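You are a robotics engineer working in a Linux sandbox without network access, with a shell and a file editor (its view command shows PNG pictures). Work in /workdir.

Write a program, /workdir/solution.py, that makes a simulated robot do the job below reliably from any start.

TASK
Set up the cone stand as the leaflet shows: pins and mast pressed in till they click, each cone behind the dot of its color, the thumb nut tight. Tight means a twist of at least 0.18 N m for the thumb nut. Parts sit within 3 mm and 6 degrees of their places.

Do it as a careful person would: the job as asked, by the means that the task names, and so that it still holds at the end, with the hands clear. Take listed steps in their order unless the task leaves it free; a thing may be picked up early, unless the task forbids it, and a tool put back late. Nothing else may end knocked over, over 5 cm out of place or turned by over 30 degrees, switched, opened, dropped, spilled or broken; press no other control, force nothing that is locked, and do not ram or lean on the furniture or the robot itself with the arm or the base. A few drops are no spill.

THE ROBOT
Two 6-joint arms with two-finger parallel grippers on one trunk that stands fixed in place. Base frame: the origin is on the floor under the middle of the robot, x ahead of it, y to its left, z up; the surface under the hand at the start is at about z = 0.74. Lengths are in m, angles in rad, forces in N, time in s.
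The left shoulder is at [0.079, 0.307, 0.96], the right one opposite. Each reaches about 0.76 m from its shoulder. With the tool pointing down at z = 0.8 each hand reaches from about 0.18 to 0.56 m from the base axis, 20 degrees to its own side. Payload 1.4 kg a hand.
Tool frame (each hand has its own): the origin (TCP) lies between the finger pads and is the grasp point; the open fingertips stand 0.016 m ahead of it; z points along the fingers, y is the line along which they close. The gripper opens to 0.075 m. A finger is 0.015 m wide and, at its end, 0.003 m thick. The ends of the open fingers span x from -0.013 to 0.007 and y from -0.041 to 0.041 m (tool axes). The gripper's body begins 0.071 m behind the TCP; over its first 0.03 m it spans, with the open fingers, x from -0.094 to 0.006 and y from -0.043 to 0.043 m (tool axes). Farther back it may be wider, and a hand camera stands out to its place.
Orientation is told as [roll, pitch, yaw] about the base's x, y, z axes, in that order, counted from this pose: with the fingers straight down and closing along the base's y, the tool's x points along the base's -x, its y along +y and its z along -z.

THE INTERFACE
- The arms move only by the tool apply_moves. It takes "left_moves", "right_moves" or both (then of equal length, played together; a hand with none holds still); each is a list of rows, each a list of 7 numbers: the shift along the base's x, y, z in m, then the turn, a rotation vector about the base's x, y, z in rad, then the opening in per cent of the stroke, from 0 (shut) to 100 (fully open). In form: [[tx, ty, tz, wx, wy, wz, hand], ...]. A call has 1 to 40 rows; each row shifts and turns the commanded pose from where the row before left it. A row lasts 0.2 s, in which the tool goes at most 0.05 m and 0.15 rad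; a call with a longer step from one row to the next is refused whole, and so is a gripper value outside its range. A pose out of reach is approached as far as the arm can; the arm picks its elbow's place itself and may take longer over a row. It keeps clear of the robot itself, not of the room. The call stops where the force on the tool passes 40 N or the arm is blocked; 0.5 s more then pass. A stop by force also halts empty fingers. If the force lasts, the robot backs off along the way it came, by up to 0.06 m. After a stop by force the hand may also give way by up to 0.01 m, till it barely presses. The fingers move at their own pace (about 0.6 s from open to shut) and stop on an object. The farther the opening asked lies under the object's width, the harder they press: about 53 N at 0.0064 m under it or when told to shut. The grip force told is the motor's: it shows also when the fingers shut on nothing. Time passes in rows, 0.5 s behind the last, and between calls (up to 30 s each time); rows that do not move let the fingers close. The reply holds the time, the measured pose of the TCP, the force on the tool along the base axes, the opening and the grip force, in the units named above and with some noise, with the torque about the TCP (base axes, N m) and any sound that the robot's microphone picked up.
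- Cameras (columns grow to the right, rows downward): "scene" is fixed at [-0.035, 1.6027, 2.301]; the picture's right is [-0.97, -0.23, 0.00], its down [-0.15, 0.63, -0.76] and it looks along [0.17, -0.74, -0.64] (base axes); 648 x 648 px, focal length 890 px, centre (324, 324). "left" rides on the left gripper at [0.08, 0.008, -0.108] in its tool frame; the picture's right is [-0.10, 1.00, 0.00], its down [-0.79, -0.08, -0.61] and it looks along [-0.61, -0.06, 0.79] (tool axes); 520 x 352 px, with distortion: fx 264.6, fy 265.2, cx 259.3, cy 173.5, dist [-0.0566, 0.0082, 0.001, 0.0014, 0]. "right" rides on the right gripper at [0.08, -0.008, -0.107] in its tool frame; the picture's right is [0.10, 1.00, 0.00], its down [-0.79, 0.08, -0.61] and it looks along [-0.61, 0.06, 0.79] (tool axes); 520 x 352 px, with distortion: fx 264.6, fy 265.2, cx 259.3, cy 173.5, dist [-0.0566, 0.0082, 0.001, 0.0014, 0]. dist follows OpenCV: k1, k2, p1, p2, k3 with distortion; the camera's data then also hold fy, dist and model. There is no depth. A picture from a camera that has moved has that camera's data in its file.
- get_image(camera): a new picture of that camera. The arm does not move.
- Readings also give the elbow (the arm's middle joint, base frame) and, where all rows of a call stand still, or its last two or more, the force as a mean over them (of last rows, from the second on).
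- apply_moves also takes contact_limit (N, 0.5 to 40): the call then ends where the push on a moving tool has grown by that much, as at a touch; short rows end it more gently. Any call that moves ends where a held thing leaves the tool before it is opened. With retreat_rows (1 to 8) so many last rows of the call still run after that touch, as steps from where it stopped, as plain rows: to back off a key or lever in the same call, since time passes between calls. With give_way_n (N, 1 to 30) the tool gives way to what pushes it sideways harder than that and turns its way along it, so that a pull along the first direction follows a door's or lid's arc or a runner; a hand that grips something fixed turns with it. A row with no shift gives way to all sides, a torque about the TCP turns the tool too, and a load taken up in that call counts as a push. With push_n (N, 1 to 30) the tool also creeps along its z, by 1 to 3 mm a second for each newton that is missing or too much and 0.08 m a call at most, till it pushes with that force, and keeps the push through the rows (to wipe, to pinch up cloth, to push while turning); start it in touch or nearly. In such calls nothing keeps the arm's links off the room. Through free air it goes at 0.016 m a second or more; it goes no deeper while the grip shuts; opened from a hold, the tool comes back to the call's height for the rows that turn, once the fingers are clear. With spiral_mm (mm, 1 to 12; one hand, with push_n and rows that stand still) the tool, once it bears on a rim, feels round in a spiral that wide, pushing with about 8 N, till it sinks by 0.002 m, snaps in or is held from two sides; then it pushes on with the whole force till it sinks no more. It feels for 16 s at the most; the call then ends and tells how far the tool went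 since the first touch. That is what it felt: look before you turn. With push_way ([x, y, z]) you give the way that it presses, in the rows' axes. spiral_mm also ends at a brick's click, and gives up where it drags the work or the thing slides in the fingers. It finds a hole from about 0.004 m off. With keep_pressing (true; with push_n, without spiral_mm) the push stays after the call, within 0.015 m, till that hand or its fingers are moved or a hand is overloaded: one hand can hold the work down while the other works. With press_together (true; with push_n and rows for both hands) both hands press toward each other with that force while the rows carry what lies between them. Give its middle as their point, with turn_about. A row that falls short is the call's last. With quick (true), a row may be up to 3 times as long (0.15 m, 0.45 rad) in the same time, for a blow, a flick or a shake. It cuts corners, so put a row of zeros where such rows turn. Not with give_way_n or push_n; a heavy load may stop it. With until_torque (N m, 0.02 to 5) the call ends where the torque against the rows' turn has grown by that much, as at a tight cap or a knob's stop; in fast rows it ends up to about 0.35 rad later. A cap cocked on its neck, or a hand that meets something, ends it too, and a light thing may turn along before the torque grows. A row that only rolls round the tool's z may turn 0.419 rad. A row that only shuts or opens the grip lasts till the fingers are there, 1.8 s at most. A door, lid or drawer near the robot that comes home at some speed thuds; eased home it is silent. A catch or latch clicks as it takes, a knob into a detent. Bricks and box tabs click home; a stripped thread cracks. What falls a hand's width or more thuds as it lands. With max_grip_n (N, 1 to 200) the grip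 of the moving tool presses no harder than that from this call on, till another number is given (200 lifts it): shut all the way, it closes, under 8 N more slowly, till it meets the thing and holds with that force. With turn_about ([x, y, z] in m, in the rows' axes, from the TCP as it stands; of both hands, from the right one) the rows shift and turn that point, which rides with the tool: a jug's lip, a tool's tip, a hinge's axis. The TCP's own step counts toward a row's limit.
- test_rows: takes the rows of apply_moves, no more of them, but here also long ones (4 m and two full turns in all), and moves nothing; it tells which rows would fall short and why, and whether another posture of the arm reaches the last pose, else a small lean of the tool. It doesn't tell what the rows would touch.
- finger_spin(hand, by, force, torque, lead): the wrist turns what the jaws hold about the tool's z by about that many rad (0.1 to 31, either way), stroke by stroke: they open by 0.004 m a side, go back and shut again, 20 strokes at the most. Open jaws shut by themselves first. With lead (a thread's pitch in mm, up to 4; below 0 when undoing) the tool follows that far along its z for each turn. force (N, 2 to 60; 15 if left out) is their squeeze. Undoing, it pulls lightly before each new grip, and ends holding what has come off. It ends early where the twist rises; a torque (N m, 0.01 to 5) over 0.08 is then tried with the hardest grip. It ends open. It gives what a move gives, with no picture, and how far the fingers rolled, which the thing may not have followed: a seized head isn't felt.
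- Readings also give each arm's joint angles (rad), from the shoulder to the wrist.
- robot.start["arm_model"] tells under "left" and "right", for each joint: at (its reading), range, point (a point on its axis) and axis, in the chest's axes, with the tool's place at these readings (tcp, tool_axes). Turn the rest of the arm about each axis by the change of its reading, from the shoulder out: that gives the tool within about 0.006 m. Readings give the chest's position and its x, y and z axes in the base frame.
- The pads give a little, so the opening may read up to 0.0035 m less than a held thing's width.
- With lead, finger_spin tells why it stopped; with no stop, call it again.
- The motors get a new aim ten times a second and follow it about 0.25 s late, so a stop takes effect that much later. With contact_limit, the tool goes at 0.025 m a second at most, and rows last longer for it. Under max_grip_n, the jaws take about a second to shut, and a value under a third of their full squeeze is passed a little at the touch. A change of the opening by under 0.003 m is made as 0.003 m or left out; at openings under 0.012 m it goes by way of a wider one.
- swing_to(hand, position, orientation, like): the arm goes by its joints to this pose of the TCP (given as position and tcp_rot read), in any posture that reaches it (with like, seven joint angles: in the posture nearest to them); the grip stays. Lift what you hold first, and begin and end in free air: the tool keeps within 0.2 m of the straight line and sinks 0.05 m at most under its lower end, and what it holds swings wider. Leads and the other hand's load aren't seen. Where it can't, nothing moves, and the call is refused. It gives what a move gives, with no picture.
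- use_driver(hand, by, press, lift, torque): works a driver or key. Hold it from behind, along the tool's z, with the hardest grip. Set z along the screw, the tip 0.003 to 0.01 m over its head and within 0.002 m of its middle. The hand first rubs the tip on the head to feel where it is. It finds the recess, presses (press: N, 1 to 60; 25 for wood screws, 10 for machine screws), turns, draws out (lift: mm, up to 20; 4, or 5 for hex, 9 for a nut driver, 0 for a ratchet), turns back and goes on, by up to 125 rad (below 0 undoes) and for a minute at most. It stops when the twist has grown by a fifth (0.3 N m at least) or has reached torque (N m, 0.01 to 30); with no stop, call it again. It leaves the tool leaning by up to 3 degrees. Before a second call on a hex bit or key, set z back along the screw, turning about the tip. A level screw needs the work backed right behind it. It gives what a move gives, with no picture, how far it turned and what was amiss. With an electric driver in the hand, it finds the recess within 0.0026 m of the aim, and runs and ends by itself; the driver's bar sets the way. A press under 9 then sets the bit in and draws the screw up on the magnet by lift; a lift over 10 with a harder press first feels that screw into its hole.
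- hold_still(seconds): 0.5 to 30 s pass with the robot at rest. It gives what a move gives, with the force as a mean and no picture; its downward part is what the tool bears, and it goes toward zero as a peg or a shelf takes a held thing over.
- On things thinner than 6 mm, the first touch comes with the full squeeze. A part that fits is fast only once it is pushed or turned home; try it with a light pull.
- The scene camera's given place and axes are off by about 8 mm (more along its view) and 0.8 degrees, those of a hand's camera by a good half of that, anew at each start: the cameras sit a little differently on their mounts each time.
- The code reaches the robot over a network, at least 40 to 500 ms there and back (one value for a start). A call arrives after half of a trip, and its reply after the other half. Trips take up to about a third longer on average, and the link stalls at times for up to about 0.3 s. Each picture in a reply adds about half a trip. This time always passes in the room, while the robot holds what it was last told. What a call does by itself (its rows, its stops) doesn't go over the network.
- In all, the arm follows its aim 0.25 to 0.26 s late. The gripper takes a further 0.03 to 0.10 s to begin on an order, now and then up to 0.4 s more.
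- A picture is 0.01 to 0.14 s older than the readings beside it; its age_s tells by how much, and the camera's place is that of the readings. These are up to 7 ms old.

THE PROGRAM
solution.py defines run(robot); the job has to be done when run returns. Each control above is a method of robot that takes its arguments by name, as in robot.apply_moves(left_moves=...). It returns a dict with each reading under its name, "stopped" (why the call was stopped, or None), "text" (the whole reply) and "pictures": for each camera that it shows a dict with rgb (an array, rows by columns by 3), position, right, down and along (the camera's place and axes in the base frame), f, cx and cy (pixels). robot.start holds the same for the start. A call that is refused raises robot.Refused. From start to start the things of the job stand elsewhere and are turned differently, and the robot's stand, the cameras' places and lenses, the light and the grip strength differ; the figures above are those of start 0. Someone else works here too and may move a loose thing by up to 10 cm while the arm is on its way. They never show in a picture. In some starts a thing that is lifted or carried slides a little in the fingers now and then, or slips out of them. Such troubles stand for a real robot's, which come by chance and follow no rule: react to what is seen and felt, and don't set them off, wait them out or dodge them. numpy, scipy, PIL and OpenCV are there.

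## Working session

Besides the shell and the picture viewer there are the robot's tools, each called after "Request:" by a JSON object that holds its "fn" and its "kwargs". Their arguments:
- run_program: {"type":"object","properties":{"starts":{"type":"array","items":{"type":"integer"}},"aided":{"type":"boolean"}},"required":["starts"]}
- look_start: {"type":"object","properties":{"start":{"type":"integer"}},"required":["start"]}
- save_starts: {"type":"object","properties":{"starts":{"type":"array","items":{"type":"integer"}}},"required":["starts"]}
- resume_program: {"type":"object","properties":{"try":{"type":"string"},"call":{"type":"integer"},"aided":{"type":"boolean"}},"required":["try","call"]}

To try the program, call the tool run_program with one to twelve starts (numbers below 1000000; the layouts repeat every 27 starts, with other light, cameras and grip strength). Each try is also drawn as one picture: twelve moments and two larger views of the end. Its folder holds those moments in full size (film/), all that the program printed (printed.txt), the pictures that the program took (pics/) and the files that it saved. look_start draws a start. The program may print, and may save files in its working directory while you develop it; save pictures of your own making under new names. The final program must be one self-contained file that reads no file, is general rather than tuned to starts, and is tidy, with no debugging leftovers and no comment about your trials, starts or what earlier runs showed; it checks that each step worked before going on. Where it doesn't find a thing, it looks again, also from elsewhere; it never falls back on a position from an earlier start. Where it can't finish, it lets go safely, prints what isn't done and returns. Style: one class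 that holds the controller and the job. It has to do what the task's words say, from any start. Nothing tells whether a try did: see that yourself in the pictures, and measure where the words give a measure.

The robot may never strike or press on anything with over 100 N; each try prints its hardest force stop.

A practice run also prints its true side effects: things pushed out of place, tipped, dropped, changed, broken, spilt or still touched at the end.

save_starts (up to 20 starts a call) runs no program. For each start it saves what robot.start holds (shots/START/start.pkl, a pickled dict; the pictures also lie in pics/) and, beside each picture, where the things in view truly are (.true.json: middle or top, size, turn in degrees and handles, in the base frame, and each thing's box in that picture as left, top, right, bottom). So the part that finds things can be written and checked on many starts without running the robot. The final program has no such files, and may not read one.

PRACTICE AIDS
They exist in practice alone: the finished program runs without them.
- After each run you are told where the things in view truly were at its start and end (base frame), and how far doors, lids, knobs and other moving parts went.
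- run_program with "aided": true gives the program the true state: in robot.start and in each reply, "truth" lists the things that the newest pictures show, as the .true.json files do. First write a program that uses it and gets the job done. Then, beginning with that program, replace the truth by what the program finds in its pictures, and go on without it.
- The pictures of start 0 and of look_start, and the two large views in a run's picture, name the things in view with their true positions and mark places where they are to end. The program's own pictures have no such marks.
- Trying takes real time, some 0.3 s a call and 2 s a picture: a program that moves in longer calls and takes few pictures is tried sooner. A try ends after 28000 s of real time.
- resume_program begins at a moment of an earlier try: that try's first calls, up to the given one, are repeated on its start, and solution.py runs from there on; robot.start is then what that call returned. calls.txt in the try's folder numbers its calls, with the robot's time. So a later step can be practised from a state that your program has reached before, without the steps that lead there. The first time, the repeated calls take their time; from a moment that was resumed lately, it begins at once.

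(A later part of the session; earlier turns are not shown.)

```bash
cd /workdir && cat src/g_job.py
```

```text
    # ---- taking a part

    def grasp(self, plan):
        """Closes the fingers on a part, which they follow by sight on their way in; returns its grip."""
        part, hand, spec = plan.part, plan.hand, GRIPS[plan.part.kind]
        self.park(self.other(hand))
        self.open_to(hand, spec.wide)
        self.travel(hand, self.grasp_pose(part, plan.way) @ shift(z=-0.09))
        for back in (0.04, 0.0):
            self.sight(plan, 0.012)
            self.slide(hand, self.grasp_pose(part, plan.way) @ shift(z=-back))
        self.sight(plan, 0.005)
        for _ in range(2):
            goal = self.grasp_pose(part, plan.way)
            if norm(place_of(goal) - place_of(self.tool(hand))) > 2 * MM:
                self.follow(hand, [self.joints_for(hand, goal)] * 2)
        grip = inverse(self.tool(hand)) @ part.frame
        self.shut(hand, spec.force)
        if not 0.7 * spec.width < hand.opening < spec.width + 0.007:
            raise RuntimeError(f'the fingers did not close on the {part.kind}')
        return between_pads(part, grip)

    def hold(self, plan):
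        part, hand = plan.part, plan.hand
        part.grip = part.hold = self.grasp(plan)
        part.hand, hand.load, part.doubt = hand, part, None

    def take(self, plan):
        part, hand = plan.part, plan.hand
        if plan.ease == 0:
            raise RuntimeError(f'there is no way to take the {part.kind}')
        self.hold(plan)
        part.moves += 1
        start, self.clicked = self.tool(hand), False
        if part.parent is self.rack:
            self.draw_out(part, start)
        part.parent = None
        self.slide(hand, shift(z=GRIPS[part.kind].lift) @ start, 0.007)
        self.measure(part)

    def draw_out(self, part, start):
        """Draws a part out of the rack in short steps, so that the rack stays down if it sticks."""
        hand, stalls, point = part.hand, 0, place_of(part.grip)
        while stalls < 5:
            before = self.tool(hand)[2, 3] - start[2, 3]
            if before > (SUNK[part.kind, 'rack'] - 5) * MM:
                return
            self.bear(hand, shift(z=before + 0.009) @ start, point, [0.3 * stalls * UP] * (5 if stalls else 2), 0.8 * stalls)
            stalls += self.tool(hand)[2, 3] - start[2, 3] < before + 0.003
            self.note('    draw', stalls, (place_of(self.tool(hand)) - place_of(start)) * 1000, turn_of(self.tool(hand) @ inverse(start)) / DEG)
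        self.bear(hand, start, point, [0 * UP] * 3)
        self.release(part)
        raise RuntimeError(f'the {part.kind} sticks in the rack')

    def sight(self, plan, reach):
        """Makes sure by a picture that the part is where it was, and that the grasp has room."""
        part, shot = plan.part, self.look(plan.hand)
        loose = part.parent in (None, self.rack)
        base = None if loose else self.see_base(shot)
        self.check_surroundings(shot)
        there = base is not None or self.relocate(part, shot, reach)
        if base is not None:
            part.frame = base @ inverse(self.base.frame) @ part.frame
        if not there and (reach > 0.01 or loose and there is not None):
            if loose:
                self.forget(part)
            raise RuntimeError(f'the {part.kind} is not where it was')
        if self.taking(plan.hand, part, plan.way, *self.surroundings(part), least=0.01) == 0:
            raise RuntimeError(f'there is no room to take the {part.kind} that way')

    # ---- setting a part down

    def deliver(self, part, place):
        """Carries a held part to its place, fits it there and lets go."""
        hand, eases = part.hand, self.settings(part.hand, part, part.grip, place)
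        low, high = self.widest_stroke(eases) if part is self.nut else (0, 0)
        angle = ((low + high) / 2 if high > low else max(eases, key=eases.get)) * DEG
        hovers = [self.seated(part, place, angle, place.entry + rise) for rise in (0.035, 0.022, HOVER)]
        self.park(self.other(hand))
        self.travel(hand, next((tool for tool in hovers if joint_room(self.joints(hand, tool)) > 0.04), hovers[-1]))
        self.insert(part, place, angle)
        self.finish(part, place, firm=False)

    def refit(self, part):
        """Takes a firm hold of a part that is in its place but not yet home, and brings it home."""
        place = part.place
        if part.refits >= 4:
            raise RuntimeError(f'the {part.kind} does not go home')
        self.hold(self.firm_plan(part))
        part.refits += 1
        if not place.free:
            self.insert(part, place, min(np.multiply(GRIPS[part.kind].turns, DEG),
                                         key=lambda angle: abs(wrap(angle - self.angle(part, place)))))
        self.finish(part, place, firm=True)

    @staticmethod
    def seated(part, place, angle, height=0.0, peck=(0, 0, 0)):
        """The tool's pose with a held part turned by an angle, at a height above its seat."""
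        return shift(*peck[:2], height) @ place_frame(place) @ spin(angle + peck[2]) @ inverse(part.grip)

    def height(self, part, place):
        """How far a held part is above its seat."""
        return (self.tool(part.hand) @ part.grip)[2, 3] - place_frame(place)[2, 3]

    def angle(self, part, place):
        """How far a held part is turned against its seat."""
        return heading(inverse(place_frame(place)) @ self.tool(part.hand) @ part.grip)

    def astray(self, part, place):
        """Whether a held part is too far to the side to be in its place."""
        return norm((self.tool(part.hand) @ part.grip)[:2, 3] - place_frame(place)[:2, 3]) > 2 * MM + 2 * place.slack

    def insert(self, part, place, angle):
        """Lines a held part up with its place and lowers it, again and again till it is in."""
        part.place = part.parent = None
        lookouts = self.lookouts(part, place, self.seated(part, place, angle))
        self.measure(part, place, lookouts)
        for attempt, peck in enumerate(PECKS):
            if attempt % 3 == 0 or self.height(part, place) > place.entry - 4 * MM or self.astray(part, place):
                self.line_up(part, place, lambda: self.seated(part, place, angle, place.entry + 3 * MM, peck), lookouts)
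            self.work_down(part, place, self.seated(part, place, angle, 0.0, peck))
            if place.parent is None:
                return
            self.measure(part, place, lookouts)
            if self.clicked or self.height(part, place) < place.deep and not self.astray(part, place):
                part.place = place
                return
        raise RuntimeError(f'the {part.kind} does not go in')

    def line_up(self, part, place, wanted, lookouts):
        """Brings a held part exactly to where it is wanted, just above where it will touch."""
        hand = part.hand

        def off():
            miss = gap(wanted() @ part.grip, self.tool(hand) @ part.grip)
            return max(norm(miss[:2]) / place.slack, abs(miss[2]) / (3 * MM), norm(miss[3:]) / (1.5 * DEG))

        for attempt in range(4):
            if norm(gap(wanted(), self.tool(hand))[:2]) > 0.03 and self.height(part, place) > place.entry:
                self.travel(hand, shift(z=HOVER) @ wanted())
            for again in range(4):
                self.stroke(hand, wanted())
                self.note('    stroke', gap(wanted() @ part.grip, self.tool(hand) @ part.grip) * ((1000,) * 3 + (57,) * 3), 'sag', hand.sag * 1000, 'lag', hand.lag * 1000)
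                if off() < 1 + again / 4:
                    break
            self.measure(part, place, lookouts, 2)
            if off() < 1.8 + attempt / 3:
                return

    def work_down(self, part, place, goal):
        """Lowers a part as far as it goes, shaking or scrubbing it where it sticks."""
        stalls = 0
        for _ in range(20):
            before = self.height(part, place)
            inside = before < place.entry - 0.005
            aim = max(before - (0.025 if inside and place.slack > 0.8 * MM else 0.008), place.free - 3 * MM)
            if inside and stalls % 2:
                self.scrub(part, shift(z=aim) @ goal, 0.7 * (stalls - 1))
            else:
                self.press(part, shift(z=aim) @ goal, [1.5 * stalls] * (6 if stalls else 3), 0.8 * stalls)
            now = self.height(part, place)
            stalls = 0 if now < (before + aim) / 2 - MM else stalls + 1
            if now < place.free + 0.5 * MM or stalls > (1 if now > place.entry - 3 * MM else 3) or (
                    stalls and self.astray(part, place)):
                return

    def press(self, part, goal, forces, wiggle=0.0, quick=False):
        """Pushes a held part down, with one force a row."""
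        self.bear(part.hand, goal, place_of(part.grip), [-UP * force for force in forces], wiggle, quick)

    def scrub(self, part, goal, force):
        """Presses a held part lightly down while the hand twists it to and fro and bears round its sides."""
        hand, frame, path, pushes = part.hand, goal @ part.grip, [], []
        for k in range(1, 17):
            side = 1.3 * math.sin(math.pi * k / 16) * np.array([math.cos(1.2 * k), math.sin(1.2 * k), 0])
            path.append(self.joints_for(hand, frame @ spin(4.5 * DEG * math.sin(math.pi * k / 4)) @ inverse(part.grip)))
            pushes.append(lead_for(hand.side, path[-1], place_of(frame), side - UP * force))
        self.follow(hand, path, pushes)

    def finish(self, part, place, firm):
        """Fastens a part that is in, lets go and checks it.  Only a firm hold is strained to its limit."""
        hand = part.hand
        if place.free:
            part.done = (self.screw_down if part is self.nut else self.press_home)(part, place, firm)
        else:
            part.done = place.parent is not None
        self.release(part, place)
        self.confirm(part, hand)

    def press_home(self, part, place, firm):
        """Presses harder and harder, and tells whether the part has clicked home."""
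        goal = self.seated(part, place, self.angle(part, place))
        most = (0.26 if firm else 0.19) / self.softness(part.hand, goal, place_of(place_frame(place)))
        for peak in (15, 21, 27, 32, 37, 42):
            if peak < most and not self.clicked:
                self.press(part, goal, peak * PULSE, quick=peak > 25)
        if firm and not self.clicked:
            self.measure(part, place, self.lookouts(part, place, goal))
            return part.refits > 2 and self.height(part, place) < 1.5 * MM
        return self.clicked

    def screw_down(self, nut, place, firm):
        """Turns the nut clockwise, stroke by stroke, till it stands fast in two strokes in a row."""
        hand, spec, force, fast = nut.hand, GRIPS['nut'], GRIPS['nut'].force, False
        low, high = np.multiply(self.widest_stroke(self.settings(hand, nut, nut.grip, place)), DEG)
        if high - low < (10 if firm else 85) * DEG:
            return False
        middle, marks = (low + high) / 2, np.linspace(high, low, int((high - low) / (46 * DEG)) + 2)
        at = middle + wrap(self.angle(nut, place) - middle)
        height = nut.seat[2, 3] - place.seat[2, 3] if firm else place.free
        nut.grip = pose(UP * spec.ahead, nut.grip[:3, :3]) @ shift(z=-spec.height)

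        def swing(end, push=None):
            """Turns the hand about the stud, clear of the bar; returns the twist that it reads at the end."""
            nonlocal at
            tools = [self.seated(nut, place, angle, max(height, 3.5 * MM))
                     for angle in np.linspace(at, end, int(abs(end - at) / 0.135) + 2)]
            path, stud = [self.joints_for(hand, tool) for tool in tools[1:] + tools[-1:]], place_of(place_frame(place))
            self.follow(hand, path, None if push is None else [lead_for(hand.side, q, stud, -UP * push) for q in path])
            lag = turn_of(self.tool(hand) @ inverse(tools[-1]))[2]
            self.note(f'    swing {at/DEG:.0f}->{end/DEG:.0f} h {height*1000:.1f} Tz {hand.torque[2]:.2f} lag {lag:.3f} open {hand.opening*1000:.1f}', (place_of(self.tool(hand)) - place_of(tools[-1])) * 1000)
            at = end
            return (hand.torque[2] + lag * JOINT_STIFFNESS[5]) / 2

        def go_back():
            self.open_to(hand, spec.width + 0.013)
            for _ in range(3):
                swing(high)
                if norm(gap(self.seated(nut, place, high, max(height, 3.5 * MM)), self.tool(hand))[:3]) < 2.5 * MM:
                    break

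        self.park(self.other(hand))
        go_back()
        idle = {mark: swing(mark, 0.0) for mark in marks[1:]}
        for _ in range(int(11 * 2 * math.pi / (high - low))):
            go_back()
            self.shut(hand, force)
            for mark in marks[1:] if height < 1.3 * MM or fast else marks[-1:]:
                height = max(0.0, height - PITCH * (at - mark) / (2 * math.pi))
                twist = swing(mark, 3.0 if height > place.free - PITCH else 0.0) - idle[mark]
                if twist > TIGHT:
                    break
                if twist > TIGHT / 2:
                    force = min(60, 1.25 * force)
                    self.shut(hand, force)
            if fast and twist > TIGHT:
                return True
            fast = twist > TIGHT
        return False

    def release(self, part, place=None):
        """Lets go of a part at a place, or where it sits, and backs off."""
        hand, place = part.hand, place or part.place or new_place(part.kind, part.parent, part.seat)
        rest = np.clip(self.height(part, place), 0, place.free) * (not part.done)
        self.open_to(hand, max(hand.opening, GRIPS[part.kind].width) + 0.014)
        part.hand = hand.load = None
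        part.parent, part.seat = place.parent, place.seat @ shift(z=rest)
        self.put(part, place_frame(place) @ shift(z=rest))
        self.slide(hand, self.tool(hand) @ shift(z=-0.05))

    def confirm(self, part, hand):
        """Checks by sight that a part has stayed where it was put."""
        shots = [self.look(hand)]
        if part.place is None:
            if not self.relocate(part, shots[0], 0.008):
                self.forget(part)
            return
        shots.append(self.look(self.other(hand)))
        for shot in shots:
            self.see_base(shot)
        for shot in shots:
            self.mark_gripper(shot)
        fit = self.fit_against_stand(part, part.frame, spread(MM, MM, 3 * MM, 0.02, 0.02, 0.04), shots, outline_of(part))
        self.note('confirm', part.kind, np.round(fit.shares, 2).tolist(), fit.step * ((1000,) * 3 + (57,) * 3))
        if max(fit.shares) < 0.35 and not self.relocate(part, shots[0], 0.008):
            self.forget(part)
            raise RuntimeError(f'the {part.kind} has not stayed in its place')
        if part.done and part.kind not in RACK_SEATS and fit.step[2] > 3 * MM and part.refits < 2:
            part.done, part.seat = False, part.seat @ shift(z=fit.step[2])
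            self.put(part, part.parent.frame @ part.seat)

    # ---- bringing the base within reach

    def base_goal(self):
        """Where the base can be pulled to, between the trays and on the table; None if it may stay."""
        start = self.base.frame
        rim = frame_lines(0 * UP, *BASE_HALF, (16, 8))[:, :3]
        trays = cv2.dilate(np.uint8(self.tray), np.ones((7, 7), np.uint8))
        near = 0.395 - 0.7 * max(0.0, -0.06 - start[1, 3])    # the left arm has to reach its socket
        for pull in np.arange(start[0, 3] - near, 0.039, -0.005):
            for side in (0.0, 0.007, -0.007, 0.014, -0.014, 0.021, -0.021):
                goal = shift(-pull, side) @ start
                swept = np.vstack([carry(shift(-pull * share, side * share) @ start, rim) for share in (0.4, 0.7, 1)])
                front = carry(goal, line((-0.048, -0.13, 0), (-0.048, 0.13, 0), 20)[:, :3])
                if not on_map(trays, swept).any() and on_map(self.bare, front).mean() > 0.8:
                    return goal
        return None

    def bring_base_near(self):
        """Pulls the base toward the robot if the arms could not reach over its mast."""
        while self.pulls < 4 and (goal := self.base_goal()) is not None:
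            swept = [block(frame, *BASE_HALF, 0.0, TABLE, TABLE + 0.1)
                     for frame in (goal, shift(*(place_of(goal) + place_of(self.base.frame)) / 2) @ spin(heading(goal)))]
            loose = [part for part in self.parts if part.kind in ('holder', 'cone', 'bar', 'nut') and not part.place
                     and clearance(balls_at(part.frame, BALLS[part.kind]), swept) < 0.008]
            if loose:
                plan = self.spare_plan(loose[0], [], swept)
                if plan is None:
                    self.pulls += 4
                    return
                self.take(plan)
                self.deliver(plan.part, plan.place)
                self.find_lost()
            else:
                self.pull_base(goal)

    def pull_base(self, goal):
        handles = [self.socket] * (not self.mast.place) + [part for part in self.parts if part.done and part.kind in ('pin', 'mast')]
        move, plans = goal @ inverse(self.base.frame), []
        for handle in handles:
            for (name, _), (ease, way) in self.takings(handle).items():
                hand = self.hands[name == 'right']
                if ease > 0 and joint_room(self.joints(hand, move @ self.grasp_pose(handle, way))) > 0.05:
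                    plans.append(Record(part=handle, hand=hand, way=way, ease=ease - 3 * abs(handle.seat[1, 3])))
        if not plans:
            self.pulls += 4
            return
        plan = max(plans, key=lambda plan: plan.ease)
        hand, before = plan.hand, self.base.frame
        self.grasp(plan)
        self.pulls += 1
        if norm(gap(before, self.base.frame)[:2]) < 0.01:
            start = self.tool(hand)
            self.drag(hand, move @ start)
            self.state[-3:-1] += (place_of(self.tool(hand)) - place_of(start))[:2]
            self.put(self.base, on_table(*self.state[-3:]))
        self.open_to(hand, GRIPS[plan.part.kind].wide)
        self.slide(hand, self.tool(hand) @ shift(z=-0.06))
        self.seek_base(hand)

    def drag(self, hand, goal):
        """Takes the tool to a pose level with it, by tugs as hard as what it holds needs."""
        force, way = 10.0, unit((place_of(goal) - place_of(self.tool(hand))) * (1, 1, 0))
        for _ in range(16):
            rest = (place_of(goal) - place_of(self.tool(hand))) @ way
            if rest < 0.008 or force > 30:
                return
            step = min(rest, 0.024)
            self.bear(hand, pose((step - rest) * way) @ goal, 0 * UP, np.outer(PULSE, force * way))
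            moved = rest - (place_of(goal) - place_of(self.tool(hand))) @ way
            self.note(f'    drag {force:.0f} rest {rest*1000:.1f} moved {moved*1000:.1f}', gap(goal, self.tool(hand)) * ((1000,) * 3 + (57,) * 3), hand.force)
            force += max(0.0, 4 * (0.8 - moved / step))

    # ---- the job

    def all_places(self):
        places = [new_place('mast', self.base, pose(SOCKET - UP * 0.024), 24, 5, 15, 2, 0.6),
                  new_place('bar', self.mast, shift(z=0.162), 28, 0, 2.8, 2, 0.6),
                  new_place('nut', self.bar, shift(z=0.016), 12, 6.5, 9.2, 1, 0.6)]
        for hole, colour in zip(HOLES, self.colours):
            places += [new_place('pin', self.base, pose(hole - UP * 0.012), 12, 4, 8, 1, 0.6),
                       new_place('holder', self.base, pose(hole), 70, 0, 3, 1, 1.0),
                       new_place('cone', self.base, pose(hole + UP * 0.0035), 66, 0, 3, 1, 1.5, colour)]
        return places

    def free_places(self, kind):
        return [place for place in self.places
                if place.kind == kind and all(part.place is not place for part in self.parts)]

    def unfitted(self):
        """The parts that are not yet home, in the leaflet's order."""
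        return [part for kind in ORDER for part in self.parts if part.kind == kind and not part.done]

    def fit_next(self):
        """Fits one more part, or moves one to where it can be taken better."""
        self.find_lost()
        kind = self.unfitted()[0].kind
        parts, places = [part for part in self.unfitted() if part.kind == kind], self.free_places(kind)
        held = next((hand.load for hand in self.hands if hand.load), None)
        if held is None:
            self.bring_base_near()
            for part in parts:
                if part.place:
                    self.refit(part)
                    return
            plan = self.next_plan(parts, places)
            if plan.ease < 0.35 and plan.part.moves < 2:
                spare = self.spare_plan(plan.part, [place for place in places if place.colour == plan.part.colour])
                plan = spare if spare and spare.ease > 1.4 * plan.ease else plan
            self.take(plan)
            held, places = plan.part, [plan.place]
        options = [(max(self.settings(held.hand, held, held.grip, place).values()), place) for place in places
                   if held.kind == kind and (place.parent is None or place.colour == held.colour)]
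        ease, place = max(options, key=lambda option: option[0], default=(0, None))
        self.deliver(held, place if ease > 0 else self.spare_place(held))

    def check_hold(self, hand):
        """Raises if the hand's load has left the fingers."""
        part = hand.load
        if part is not None and hand.order == 0 and hand.opening < 0.6 * GRIPS[part.kind].width:
            if part.place or part.parent:
                self.release(part)
            else:
                part.frame, part.hand, hand.load = self.tool(hand) @ part.grip, None, None
                self.forget(part)
            raise RuntimeError(f'the {part.kind} has left the fingers')

    def recover(self):
        """Frees both hands from whatever they touch, and looks for the base."""
        for hand in sorted(self.hands, key=lambda hand: hand.load is not None):
            self.stay(hand, 2)
            self.check_hold(hand)
            if hand.load and (hand.load.place or hand.load.parent):
                self.release(hand.load)
            tool, room_at = self.tool(hand), self.gauge(hand)
            if hand.load is not None:
                ways = [shift(z=rise) @ tool for rise in (0.08, 0.05, 0.03)]
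            else:
                self.open_to(hand, max(hand.opening + 0.012, 0.02))
                ways = [tool @ shift(z=-back) for back in (0.06, 0.03)]
            ways = [way for way in ways if joint_room(q := self.joints(hand, way)) > 0.02 and room_at(q) > room_at(hand.q)]
            if ways and room_at(hand.q) < 0.02:
                self.slide(hand, ways[0], 0.007)
            if hand.load is None:
                self.park(hand)
        self.seek_base(min(self.hands, key=lambda hand: hand.load is not None))

    def persist(self, step):
        """Does a step; if it fails, recovers and does it again."""
        for attempt in range(ATTEMPTS):
            try:
                if attempt:
                    self.recover()
                return step()
            except Exception as trouble:
                print(f'Trouble: {trouble}.')
        raise RuntimeError('a step keeps failing')

    def let_go(self):
        """Sets down what is held and takes both hands clear."""
        for hand in self.hands:
            if hand.load is not None:
                self.deliver(hand.load, self.spare_place(hand.load))
        for hand in self.hands:
            self.park(hand)

    def run(self):
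        try:
            self.survey()
            for _ in range(40):
                if self.unfitted():
                    self.persist(self.fit_next)
        except RuntimeError as trouble:
            print(f'Giving up: {trouble}.')
        try:
            self.persist(self.let_go)
        except RuntimeError:
            print('The hands could not be cleared.')
        missing = [part.kind for part in self.unfitted()]
        print('Not fitted: ' + ', '.join(missing) if missing else 'The cone stand is set up.')


def run(robot):
    ConeStand(robot).run()
```

```bash
cd /workdir && cat dev.py ed.py x5.py lg.sh sm.py t4.py t6.py off.py; sed -n 1,60p src/b_vis.py | head -5; grep -n "^def \|^[A-Z_]* *=" src/b_vis.py
```

```text
import pickle, time, traceback, os, sys
np.set_printoptions(precision=1, suppress=True, linewidth=250)
RESUME = {}; STOP = None; LIMIT = 1900; MAX_TROUBLES = 5
class Logged:
    def __init__(s, robot): s.r = robot; s.start = robot.start; s.Refused = robot.Refused; s.n = 0; s.first = 0; s.truth = robot.start.get('truth'); s.t = 0; s.calls = []; s.out = open('log.txt', 'w', buffering=1)
    def say(s, *a): print(f'[{s.n} t{s.t:.0f}]', *a, file=s.out)
    def __getattr__(s, name):
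        def call(**k):
            s.n += 1
            if s.t > LIMIT: raise Stop
            r = getattr(s.r, name)(**k)
            if r.get('truth'): s.truth = r['truth']
            s.t = r.get('time_s', s.t)
            extra = [l for l in r['text'].split('\n') if l and not l.startswith(('time_s', 'left_', 'right_', 'chest', 'stops so far')) and 'joints allow' not in l]
            if extra and name != 'get_image': s.say('   >>', ' | '.join(extra)[:300])
            s.calls.append((s.n, name, {a: b for a, b in r.items() if a.startswith(('left_', 'right_', 'time'))}))
            return r
        return call
def show(f): return 'None' if f is None else f'{place_of(f)*1000} yaw {heading(f)/DEG:.1f} tilt {tilt_of(f)/DEG:.1f}'
KINDS = {'spool pin': 'pin', 'square mast': 'mast', 'cone holder': 'holder', 'thread guide bar': 'bar', 'thumb nut': 'nut'}
class Stop(BaseException): pass
class Dev(ConeStand):
    def __init__(s, robot):
        s.shots = []; s.jpegs = []; s.tag = ''; s.resumed = False; s.troubles = []; s.count = 0; s.bt = None
        if len(robot.start.get('pictures', ())) == 3: super().__init__(Logged(robot))
        else:
            s.robot = Logged(robot); t = round(robot.start['time_s'], 1)
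            path = min(RESUME, key=lambda p: abs(s.load(p)['time'] - t)); s.__dict__.update(s.load(path)); s.robot.n = s.robot.first = s.calls; s.resumed = True
    def load(s, path):
        class U(pickle.Unpickler):
            def find_class(u, m, n): return Part if n == 'Part' else super().find_class(m, n)
        return U(open(path, 'rb')).load()
    def note(s, *a): s.robot.say(*a)
    def state_copy(s): return [dict(kind=p.kind, colour=p.colour, frame=p.frame, seat=p.seat, parent=p.parent and s.parts.index(p.parent), hand=p.hand and p.hand.name, grip=p.grip, hold=p.hold, doubt=p.doubt, done=p.done, place=next((k for k, q in enumerate(s.places) if q is p.place), None)) for p in s.parts]
    def look(s, hand):
        shot = super().look(hand); o = s.other(hand)
        s.shots.append(dict(n=s.robot.n, file=s.robot.n + 1 - s.robot.first, tag=sys._getframe(1).f_code.co_name + ' ' + s.tag, hand=hand.name, q=hand.q, opening=hand.opening, state=s.state.copy(), mount=hand.mount, mounts=[h.mount for h in s.hands], camera=shot.camera,
            tool=s.tool(hand), other=s.tool(o), oq=o.q, oo=o.opening, f=shot.focal, c=shot.centre, lens=shot.lens, truth=s.robot.truth, parts=s.state_copy(), cream=hand.cream))
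        s.jpegs.append(cv2.imencode('.jpg', shot.rgb[..., ::-1], [cv2.IMWRITE_JPEG_QUALITY, 96, cv2.IMWRITE_JPEG_SAMPLING_FACTOR, cv2.IMWRITE_JPEG_SAMPLING_FACTOR_444])[1])
        b = [t for t in s.robot.truth or () if 'stand base' in t['name']]
        if b: s.bt = shift(*b[0]['centre'][:2], TABLE) @ spin((b[0]['yaw'] + 90) * DEG)
        return shot
    def error(s, part):
        if not s.robot.truth or s.bt is None or part.frame is None: return ''
        mid = carry(s.bt @ inverse(s.base.frame) @ part.frame, UP * SHAPES[part.kind][-1][-1] * MM / 2)
        c = [t for t in s.robot.truth if ('cone' if t['name'].endswith('thread cone') else KINDS.get(t['name'])) == part.kind]
        if not c: return ''
        t = min(c, key=lambda t: norm(mid - t['centre']))
        return f"ERR {(mid - t['centre']) * 1000} tilt {tilt_of(part.frame)/DEG:.1f}/{t['tilt']}"
    def survey(s):
        if s.resumed: return
        s.tag = 'survey'; super().survey(); s.note('base', show(s.base.frame), s.colours)
        for p in s.parts: s.note(' ', p.kind, p.colour or '', show(p.frame))
    def persist(s, step, *a):
        s.count += 1; s.checkpoint(f'{s.count:02d}_' + (s.unfitted()[0].kind if s.unfitted() else 'end'))
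        if STOP and STOP(s, a): raise Stop
        def logged(*a):
            try: return step(*a)
            except Exception as e:
                s.note('TROUBLE', repr(e), [f'{f.name}:{f.lineno}' for f in traceback.extract_tb(e.__traceback__)][1:]); s.troubles.append(e)
                if len(s.troubles) >= MAX_TROUBLES: raise Stop
                raise
        return super().persist(logged, *a)
    def recover(s):
        s.note('recover'); s.tag = 'recover'
        try: super().recover()
        except Exception as e:
            s.note('TROUBLE', repr(e), [f'{f.name}:{f.lineno}' for f in traceback.extract_tb(e.__traceback__)][1:]); raise
    def grasp(s, plan):
        s.tag = plan.part.kind; w = plan.way
        s.note('GRASP', plan.part.kind, plan.part.colour or '', plan.hand.name, f'az {w.azimuth/DEG:.0f} lean {w.lean/DEG:.0f} follow {w.follow} roll {w.roll/DEG:.0f} ease {plan.ease:.2f}', show(plan.part.frame))
        g = super().grasp(plan); s.note(f'  shut {plan.hand.opening*1000:.1f}'); return g
    def fit_resting(s, part, shots, reach):
        fit = super().fit_resting(part, shots, reach)
        if s.tag != 'survey' and sys._getframe(1).f_code.co_name != 'confirm':
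            s.note('  fit', sys._getframe(2).f_code.co_name, part.kind, fit and f'{fit.share:.2f} d {(place_of(fit.frame) - place_of(part.frame)) * 1000} z {fit.frame[2,3]*1000:.1f} tilt {tilt_of(fit.frame)/DEG:.1f}')
        return fit
    def deliver(s, part, place):
        s.note('DELIVER', part.kind, place.parent and place.parent.kind, show(place_frame(place))); s.place = place; super().deliver(part, place)
    def scrub(s, part, goal, force):
        super().scrub(part, goal, force); f = s.tool(part.hand) @ part.grip
        s.note(f'  press scrub {force:.1f} at', (place_of(f) - place_of(place_frame(s.place))) * 1000, 'rot', gap(goal @ part.grip, f)[3:] / DEG)
    def measure(s, part, place=None, lookouts=(), most=1):
        super().measure(part, place, lookouts, most)
        if place: s.note('    at', gap(place_frame(s.place), part.frame)[:3] * 1000, s.error(part))
    def press(s, part, goal, forces, wiggle=0.0, quick=False):
        hand = part.hand
        try: super().press(part, goal, forces, wiggle, quick)
        finally:
            f = s.tool(hand) @ part.grip; g = gap(goal @ part.grip, f)
            s.note(f'  press {max(forces):.0f} w{wiggle:.1f} aim {((goal @ part.grip)[2,3] - place_frame(s.place)[2,3])*1000:.1f} at', (place_of(f) - place_of(place_frame(s.place))) * 1000, 'rot', g[3:] / DEG, 'F', hand.force)
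    def lookouts(s, part, place, seated):
        o = super().lookouts(part, place, seated); w = s.other(part.hand)
        s.note('  lookouts', [(place_of(t @ w.mount) - carry(place_frame(place), UP * place.entry)) * 1000 for t in o]); return o
    def confirm(s, part, hand):
        super().confirm(part, hand); s.note('  placed', part.done, s.error(part))
    def refit(s, part):
        s.note('REFIT', part.kind); s.place = part.place; super().refit(part)
    def softness(s, *a):
        v = super().softness(*a)
        if sys._getframe(1).f_code.co_name == 'press_home': s.note(f'  softness {v*1000:.1f}')
        return v
    def pull_base(s, goal):
        s.note('PULL', show(s.base.frame), '->', show(goal)); super().pull_base(goal); s.note('  base', show(s.base.frame))
    def checkpoint(s, name):
        s.calls = s.robot.n; s.time = s.robot.t
        d = {k: v for k, v in s.__dict__.items() if k not in ('robot', 'shots', 'resumed', 'jpegs')}; samples = [h.sample for h in s.hands]
        for h in s.hands: h.sample = Record(camera=h.sample.camera, hidden=h.sample.hidden, focal=h.sample.focal, centre=h.sample.centre, lens=h.sample.lens)
        open(f'cp_{name}.pkl', 'wb').write(dumps(d)); s.note('checkpoint', name, 'call', s.robot.n, f'cpu {time.process_time():.0f}')
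    def save(s):
        pickle.dump(dict(shots=s.shots, calls=s.robot.calls), open('log.pkl', 'wb'))
        for k in range(0, len(s.jpegs), 200): pickle.dump(s.jpegs[k:k + 200], open(f'jpegs{k // 200}.pkl', 'wb'))
import types
sys.modules['partmod'] = types.ModuleType('partmod'); sys.modules['partmod'].Part = Part; Part.__module__ = 'partmod'
dumps = pickle.dumps
def run(robot):
    s = Dev(robot)
    try: s.run()
    except Stop: pass
    except Exception as e: print('CRASH', repr(e)); s.note('CRASH', traceback.format_exc())
    finally: s.save()
import re
def sub(path, old, new):
    t=open(path).read(); assert t.count(old)==1, (t.count(old), old[:60]); open(path,'w').write(t.replace(old,new))
def method(path, name, new):
    """replace a def (method or function) up to the next def/comment at the same indentation"""
    t=open(path).read(); m=re.search(r'^( *)(@staticmethod\n *)?def '+name+r'\(', t, re.M); ind=m.group(1)
    e=re.compile(r'\n\n+(?= {0,%d}\S)'%len(ind)).search(t, m.end()); end=e.start() if e else len(t.rstrip('\n'))
    if not new: end=e.end()
    open(path,'w').write(t[:m.start()]+new.strip('\n')+t[end:])
A,B,C,D,E_,F,G=['src/'+n+'.py' for n in 'a_geo b_vis c_parts d_ctl e_see f_plan g_job'.split()]
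ORDER = ('mast', 'bar', 'nut'); LIMIT = 900; MAX_TROUBLES = 3
lg () 
{ 
    awk -v a=$2 -v b=$3 '{n=substr($1,2)+0} n>=a&&n<=b' runs/$1/log.txt | grep -v -e stroke | cut -c1-${4:-190}
}
import sys,re,glob
# one line per delivery: strokes, measures, presses; troubles in full
for run in sorted(sum([glob.glob(f'runs/{a}') for a in sys.argv[1:]],[]),key=lambda r:(r[5:8],int(r.split('start')[1]))):
    print('==',run[5:]);cur=None;out=[]
    def flush():
        global cur
        if cur: out.append(f"{cur['k']}@{cur['n']}:m{cur['m']}p{cur['p']}"+(f"w{cur['w']}" if cur['w'] else '')+cur['e'])
        cur=None
    lastpress=False
    for l in open(run+'/log.txt'):
        m=re.match(r'\[(\d+) t(\d+)\] *(.*)',l)
        if not m: continue
        n,t,x=m.groups()
        if x.startswith('GRASP'): flush();w=x.split();cur=dict(k=w[1][:4]+('L' if 'left' in w else 'R')+w[w.index('lean')+1],n=n,m=0,p=0,w=0,e='')
        elif x.startswith('DELIVER') and not cur: cur=dict(k='+'+x.split()[1][:4],n=n,m=0,p=0,w=0,e='')
        if x.startswith('DELIVER') and 'None' in x: cur['e']+='>ground'
        if cur and x.startswith('measure'): cur['m']+=1;cur['p']+=lastpress
        if cur and x.startswith('swing'): cur['w']+=1
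        if not x.startswith(('wide','fit','>>')): lastpress=x.startswith('press')
        if x.startswith(('TROUBLE','CRASH')) and 'Stop()' not in x: flush();out.append(f"\n   !{n} t{t} "+re.sub(r"RuntimeError|'|; the commanded pose is now the measured one|:\d+",'',x[8:])[:170]+'\n  ')
        if x.startswith('>>') and 'heard' in x and 'snap' not in x: out.append(f'<{n} {x[3:40]}>')
    flush();print('  ',' '.join(out),'end t',t)
from off import *
def seq(s):
    out=[]
    def do(kind):
        o=[]
        while s.free_places(kind):
            parts=[p for p in s.parts if p.kind==kind and not p.done]
            if not parts: break
            places=s.free_places(kind)[:len(parts)] if kind!='cone' else s.free_places(kind)
            plan=s.next_plan(parts,places);p=plan.part
            tag=lambda plan:f'{plan.hand.name[0]}{plan.way.lean/DEG:.0f}'+('r'*(plan.way.roll!=0))+f':{plan.ease*10:.0f}'
            if plan.ease<.35 and hasattr(s,'spare') and p not in moved:
                moved.append(p)
                sp=s.spare_plan(p,[q for q in places if q.colour==p.colour])
                if sp and sp.ease>1.4*plan.ease: s.put(p,sp.place.seat);o.append('>'+tag(sp));continue
            o.append(tag(plan) if plan.ease>0 else 'XX')
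            p.parent,p.seat,p.done,p.place=plan.place.parent,plan.place.seat,True,plan.place;s.put(p,place_frame(plan.place))
        out.append(kind[0].upper()+' '+' '.join(o))
    moved=[]
    if hasattr(s,'spare'):
        def take(plan): out.append(f'clear {plan.part.kind} {plan.hand.name[0]}{plan.way.lean/DEG:.0f}:{plan.ease*10:.0f}')
        def deliver(part,place): s.put(part,place.seat);out.append(str((place_of(place.seat)*1000).round()))
        def grasp(plan): out.append(f'pull {plan.part.kind} {plan.hand.name[0]}{plan.way.lean/DEG:.0f}:{plan.ease*10:.0f}');raise StopIteration
        def pull(goal):
            try: ConeStand.pull_base(s,goal)
            except StopIteration: pass
            s.put(s.base,goal);out.append(f'{goal[0,3]:.3f}')
        s.take,s.deliver,s.grasp,s.pull_base=take,deliver,grasp,pull;s.find_lost=lambda:None
        try: s.bring_base_near()
        except RuntimeError as e: out.append(str(e))
    for k in ORDER: do(k)
    return ' '.join(out)
if __name__=='__main__':
  for k in eval(sys.argv[1]):
    if os.path.exists(f"v/sv_start{k}.pkl") and len(sys.argv)>2: s=load_sv(k);s.spare=True
    else: s=true_stand(k)
    t=time.time();x=s.base.frame[0,3]
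    print(k,f'{x:.3f},{s.base.frame[1,3]:.2f}',seq(s),f'{time.time()-t:.0f}s',flush=True)
from off import *
import t4
for k in eval(sys.argv[1]):
    s=load_sv(k) if os.path.exists(f'v/sv_start{k}.pkl') else true_stand(k)
    if s.base.frame[0,3]>.44: s.put(s.base,shift(.41-s.base.frame[0,3])@s.base.frame)
    s.open_to=lambda *a:None
    for h in s.hands:
        h.opening=.075
        h.sample=make_shot(s.robot.start['pictures'][h.name],s.tool(h)@h.mount);h.sample.hand=h;h.sample.q=h.q;h.sample.opening=.075;o=s.other(h);h.sample.other=(o,o.q,.075);s.mark_gripper(h.sample)
    out=[]
    for kind in ORDER:
        while s.free_places(kind):
            parts=[p for p in s.parts if p.kind==kind and not p.done]
            if not parts: break
            places=s.free_places(kind)[:len(parts)] if kind!='cone' else s.free_places(kind)
            plan=s.next_plan(parts,places);p=plan.part
            if plan.ease>0:
                h=plan.hand;p.grip=inverse(s.grasp_pose(p,plan.way))@p.frame;p.hand=h;h.load=p;q0=h.q;h.opening=GRIPS[kind].width
                e=s.settings(h,p,p.grip,plan.place);a=max(e,key=e.get)*DEG;seated=place_frame(plan.place)@spin(a)@inverse(p.grip)
                try:
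                    h.q=s.joints_for(h,shift(z=plan.place.entry+.012)@seated);t=time.time()
                    o=s.lookouts(p,plan.place,seated);w=s.other(h);tg=carry(place_frame(plan.place),UP*plan.place.entry)
                    def d(v): return f'{norm(v)*100:.0f}/{math.degrees(math.atan2(v[1],-v[0])):.0f}/{math.degrees(math.asin(v[2]/norm(v))):.0f}'
                    out.append(f'{kind[0]}{h.name[0]} own {d(carry(seated,place_of(h.mount))-tg)} '+' '.join(d(place_of(t@w.mount)-tg) for t in o)+f' {time.time()-t:.1f}s;')
                except RuntimeError: out.append('unreach')
                p.hand=h.load=None;h.q=q0;h.opening=.075
            p.parent,p.seat,p.done,p.place=plan.place.parent,plan.place.seat,True,plan.place;s.put(p,place_frame(plan.place))
    print(k,*out,flush=True)
import pickle,json,glob,sys,time,__main__
import os;_src=''.join(open(f).read() for f in sorted(glob.glob('/workdir/src/[a-z]_*.py')));open(f'/workdir/v/all{os.getpid()}','w').write(_src);os.replace(f'/workdir/v/all{os.getpid()}','/workdir/v/all.py');exec(compile(_src,'/workdir/v/all.py','exec'))
from shots import load
from mont import mont
np.set_printoptions(precision=1, suppress=True, linewidth=170)
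def show(f): return f'{place_of(f)*1000} yaw {heading(f)/DEG:.1f} tilt {tilt_of(f)/DEG:.1f}'
def wide(x): return x.copy() if len(x)==39 else np.r_[x[:15],0,0,0,x[15:30],0,0,0,x[30:]]
def widen(s):
    if len(s.state)==33:
        s.state=wide(s.state);k=np.r_[0:15,18:33,36:39];d=np.eye(39)*1e-12;d[np.ix_(k,k)]=s.doubt;s.doubt=d
        for i,h in enumerate(s.hands): h.span=slice(18*i,18*i+18)
def stand(run):
    class R: start=pickle.load(open(f'shots/{int(run.split("start")[1])%27}/start.pkl','rb'))
    return ConeStand(R)
def toshot(s,r,keep=False):
    h=s.hands[r['hand']=='right']
    if not keep: s.state=wide(r['state']); h.mount=r['mount']
    h.q=r['q'];h.opening=r['opening']
    sh=make_shot(dict(rgb=r['rgb'],f=r['f'][0],fy=r['f'][1],cx=r['c'][0],cy=r['c'][1],dist=r['lens']),np.eye(4));sh.hand=h;sh.q=r['q'];sh.opening=r['opening'];o=s.other(h);oq=r.get('oq');oq=s.joints(o,r['other']) if oq is None else oq;o.q=oq;o.opening=r.get('oo',.075);sh.other=(o,oq,o.opening);s.mark_gripper(sh);sh.rec=r
    return sh
def draw(sh,items,sc=2,crop=None,hidden=None):
    m=cv2.resize(sh.rgb[...,::-1].copy(),None,fx=sc,fy=sc,interpolation=cv2.INTER_CUBIC)
    for frame,outline,col in items:
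        _,px,_,_=trace(sh,frame,outline)
        for p,v in zip(px,in_view(sh,px,hidden)):
            if v: cv2.circle(m,tuple(np.int32((p+.5)*sc-.5+.5)),1,col,-1) if sc>2.5 else m.__setitem__((int((p[1]+.5)*sc),int((p[0]+.5)*sc)),col)
    if crop is not None:
        u,v,r=crop;M=np.float32([[1,0,-(u-r)*sc],[0,1,-(v-r)*sc]]).round();m=cv2.warpAffine(m,M,(int(2*r*sc),int(2*r*sc)))
    return m
KINDS = {'spool pin': 'pin', 'square mast': 'mast', 'cone holder': 'holder', 'thread guide bar': 'bar', 'thumb nut': 'nut'}
def tparts(truth):
    out=[]
    for t in truth or ():
        kind='cone' if t['name'].endswith('thread cone') else KINDS.get(t['name'])
        if kind:
            p=Part(kind,t['name'].split()[0] if kind=='cone' else None);p.frame=shift(*t['centre'])@spin((t['yaw']+90)*DEG)@shift(z=-t['size'][2]/2);p.tilt=t['tilt'];out.append(p)
    return out
def residuals(sh,frame,outline,hidden=None,reach=3):
    pts,px,n,sd=trace(sh,frame,outline);o,c=find_edges(sh,px,n,sd,reach);v=in_view(sh,px,hidden)&(c>.08)
    d=carry(inverse(sh.camera),pts)[:,2]
    return carry(inverse(frame),pts)[v]*1000,(o*d/265*1000)[v],(n)[v]
import os
def survey_runs(): return [r for r in sorted(os.listdir('runs')) if r[:3] in('017','018','019') and os.path.getsize(f'runs/{r}/log.pkl')>3e6]
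def load_survey(run,tags=('first','high','survey')):
    s=stand(run);L=load(run)['shots'];last=[r for r in L if r['tag']=='low'][0]
    s.state=wide(last['state']);s.colours=['yellow','green','red','blue'];s.put(s.base,on_table(*s.state[-3:]))
    for r in L: s.hands[r['hand']=='right'].mount=r['mount']
    shots=[toshot(s,r,True) for r in L if r['tag'] in tags]
    for h in s.hands: h.cream=np.median([np.median(sample(sh.smooth,px)[in_view(sh,px)],0) for sh in shots if sh.hand is h for px in[project(sh,carry(s.base.frame,PLAIN))] if in_view(sh,px).sum()>8],0)
    T={}
    for r in L:
        for t in r['truth']: T[t['name'],tuple(np.round(t['centre'][:2],2))]=t
    b=[t for t in T.values() if 'stand base' in t['name']][0]
    G=s.base.frame@inverse(shift(*b['centre'][:2],TABLE)@spin((b['yaw']+90)*DEG))
    P=tparts(T.values())
    for p in P: p.frame=G@p.frame
    return s,shots,P
def true_things(k):
    T={}
    for c in('scene','left','right'):
        for th in json.load(open(f'shots/{k}/pics/000_{c}.true.json'))['things']: T[(th['name'],tuple(th['centre']))]=th
    return list(T.values())
def true_stand(k):
    s=stand(f'start{k}');T=true_things(k);P=tparts(T);s.colours=['yellow','green','red','blue'];s.ceiling=TRAY;s.places=s.all_places();s.rims=[floor(.7)]
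    b=[t for t in T if 'stand base' in t['name']][0];s.put(s.base,shift(*b['centre'][:2],TABLE)@spin((b['yaw']+90)*DEG))
    pins=sorted([place_of(p.frame) for p in P if p.kind=='pin'],key=lambda p:p[1]);d=pins[-1]-pins[0]
    s.put(s.rack,shift(*np.mean(pins,0)[:2],TRAY)@spin(math.atan2(-d[0],d[1])))
    for p in s.lost():
        c=[q for q in P if q.kind==p.kind and q.colour==p.colour]
        if c: P.remove(c[0]);f=c[0].frame;s.put(p,f@spin(wrap(heading(f),math.pi)-heading(f)))
        else: s.parts.remove(p)
    for h in s.hands: h.q=s.joints(h,hand_pose((0.24,-0.45*h.side,1.03),-0.6*h.side,20*DEG));h.aim=h.read=s.tool(h)
    return s
def load_sv(k):
    s=stand(f'start{k}');s.__dict__.update(pickle.load(open(f'v/sv_start{k}.pkl','rb')));widen(s);s.ceiling=TRAY;s.places=s.all_places();s.rims=s.rims or [floor(.7)]
    for p in s.parts: p.place=None;p.refits=0;p.moves=0
    for h in s.hands: h.q=s.joints(h,hand_pose((0.24,-0.45*h.side,1.03),-0.6*h.side,20*DEG));h.aim=h.read=s.tool(h)
    return s
def topmap(s,sc=1):
    m=np.zeros(s.bare.shape+(3,),np.uint8);m[s.bare]=(90,140,170);m[s.tray]=(150,120,100)
    pts=np.c_[CELLS.reshape(-1,2)]
    for b in s.blocks():
        x,y,yaw,hx,hy,r,lo,hi=b;d=pts-(x,y)
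        ins=np.hypot(np.maximum(abs(d@(math.cos(yaw),math.sin(yaw)))-hx,0),np.maximum(abs(d@(-math.sin(yaw),math.cos(yaw)))-hy,0))<=r
        ins=ins.reshape(m.shape[:2]);m[ins]=m[ins]*.4+np.array((255,255,255) if hi<.77 and hy>.14 else (0,0,200))*.6
    return cv2.resize(m[::-1,::-1],None,fx=sc,fy=sc,interpolation=cv2.INTER_NEAREST)
__main__.Part=Part
import types
sys.modules['partmod']=types.ModuleType('partmod');sys.modules['partmod'].Part=Part
def from_cp(path):
    s=stand(path.split('/')[1]);s.__dict__.update(pickle.load(open(path,'rb')));widen(s);return s
def at_shot(s,r):
    s.state=wide(r['state'])
    for h,m in zip(s.hands,r['mounts']): h.mount=m;h.load=None
    for p,d in zip(s.parts,r['parts']):
        p.frame,p.seat,p.grip,p.done=d['frame'],d['seat'],d['grip'],d['done'];p.hold=d.get('hold',p.grip);p.doubt=d.get("doubt");p.parent=None if d['parent'] is None else s.parts[d['parent']]
        p.hand=d['hand'] and s.hands[d['hand']=='right']
        if p.hand: p.hand.load=p
    sh=toshot(s,r);sh.hand.cream=r['cream'];return sh

# --------------------------------------------------------------------------------- pictures

def make_shot(picture, camera):
    """A picture with its lens, the camera's pose and the layers that the edge search uses."""
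4:def make_shot(picture, camera):
16:def project(shot, points):
29:def rays(shot, pixels):
36:def on_level(shot, pixels, height):
42:def sample(layer, pixels):
48:def in_view(shot, pixels, hidden=None):
56:def cover(mask, shot, points, border=2):
67:def line(start, end, count, shade=0):
73:def arc(centre, radius, count, shade=0, middle=0.0, half=math.pi):
79:def frame_lines(centre, half_x, half_y, counts, shade=0):
84:def trace(shot, frame, outline):
93:def edge_strength(shot, pixels, normals, shades):
102:def best_shift(views, frames, outline, offsets):
116:def grid(step, *reaches):
121:def find_edges(shot, pixels, normals, shades, reach):
137:def sighting(shot, hidden, outline, frame, lever=np.eye(6)):
142:def adjust(sights, doubt, reaches=(5, 4, 3, 2, 2)):
183:CORR = 0.0
186:def fit_outline(view, outline, start, doubt, reaches=(4, 3, 2, 2)):
196:FINGER_CORNERS = np.array([
201:FINGER_EDGES = [(0, 1, 10), (1, 2, 6), (2, 3, 2), (3, 4, 3), (4, 5, 14), (6, 7, 14), (7, 8, 3),
203:STROKE = 0.075
206:def finger_outline(side):
213:def gripper_pieces(opening):
228:BASE_HALF = (0.066, 0.146)
230:SLOTS = np.array([1.5, 0.5, -0.5, -1.5]) * 0.072
231:HOLES = np.array([(-0.016, y, BASE_TOP) for y in SLOTS])
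232:DOTS = np.array([(-0.056, y, BASE_TOP) for y in SLOTS])
233:SOCKET = np.array([0.043, 0.0, SOCKET_TOP])
234:PLAIN = np.array([(x, y, BASE_TOP) for x in (-0.036, 0.005) for y in np.linspace(-0.13, 0.13, 9)])
235:BASE_EDGES = np.vstack([arc(hole, 4 * MM, 16, 1) for hole in HOLES]
241:SPOTS = {'yellow': (0.05, 0.25, 0.97), 'green': (0.71, 0.37, 0.59), 'red': (0.2, 0.71, 0.68),
245:def base_outline(eye):
249:def base_marks(shot):
274:def find_base(shot, colours=None):
```

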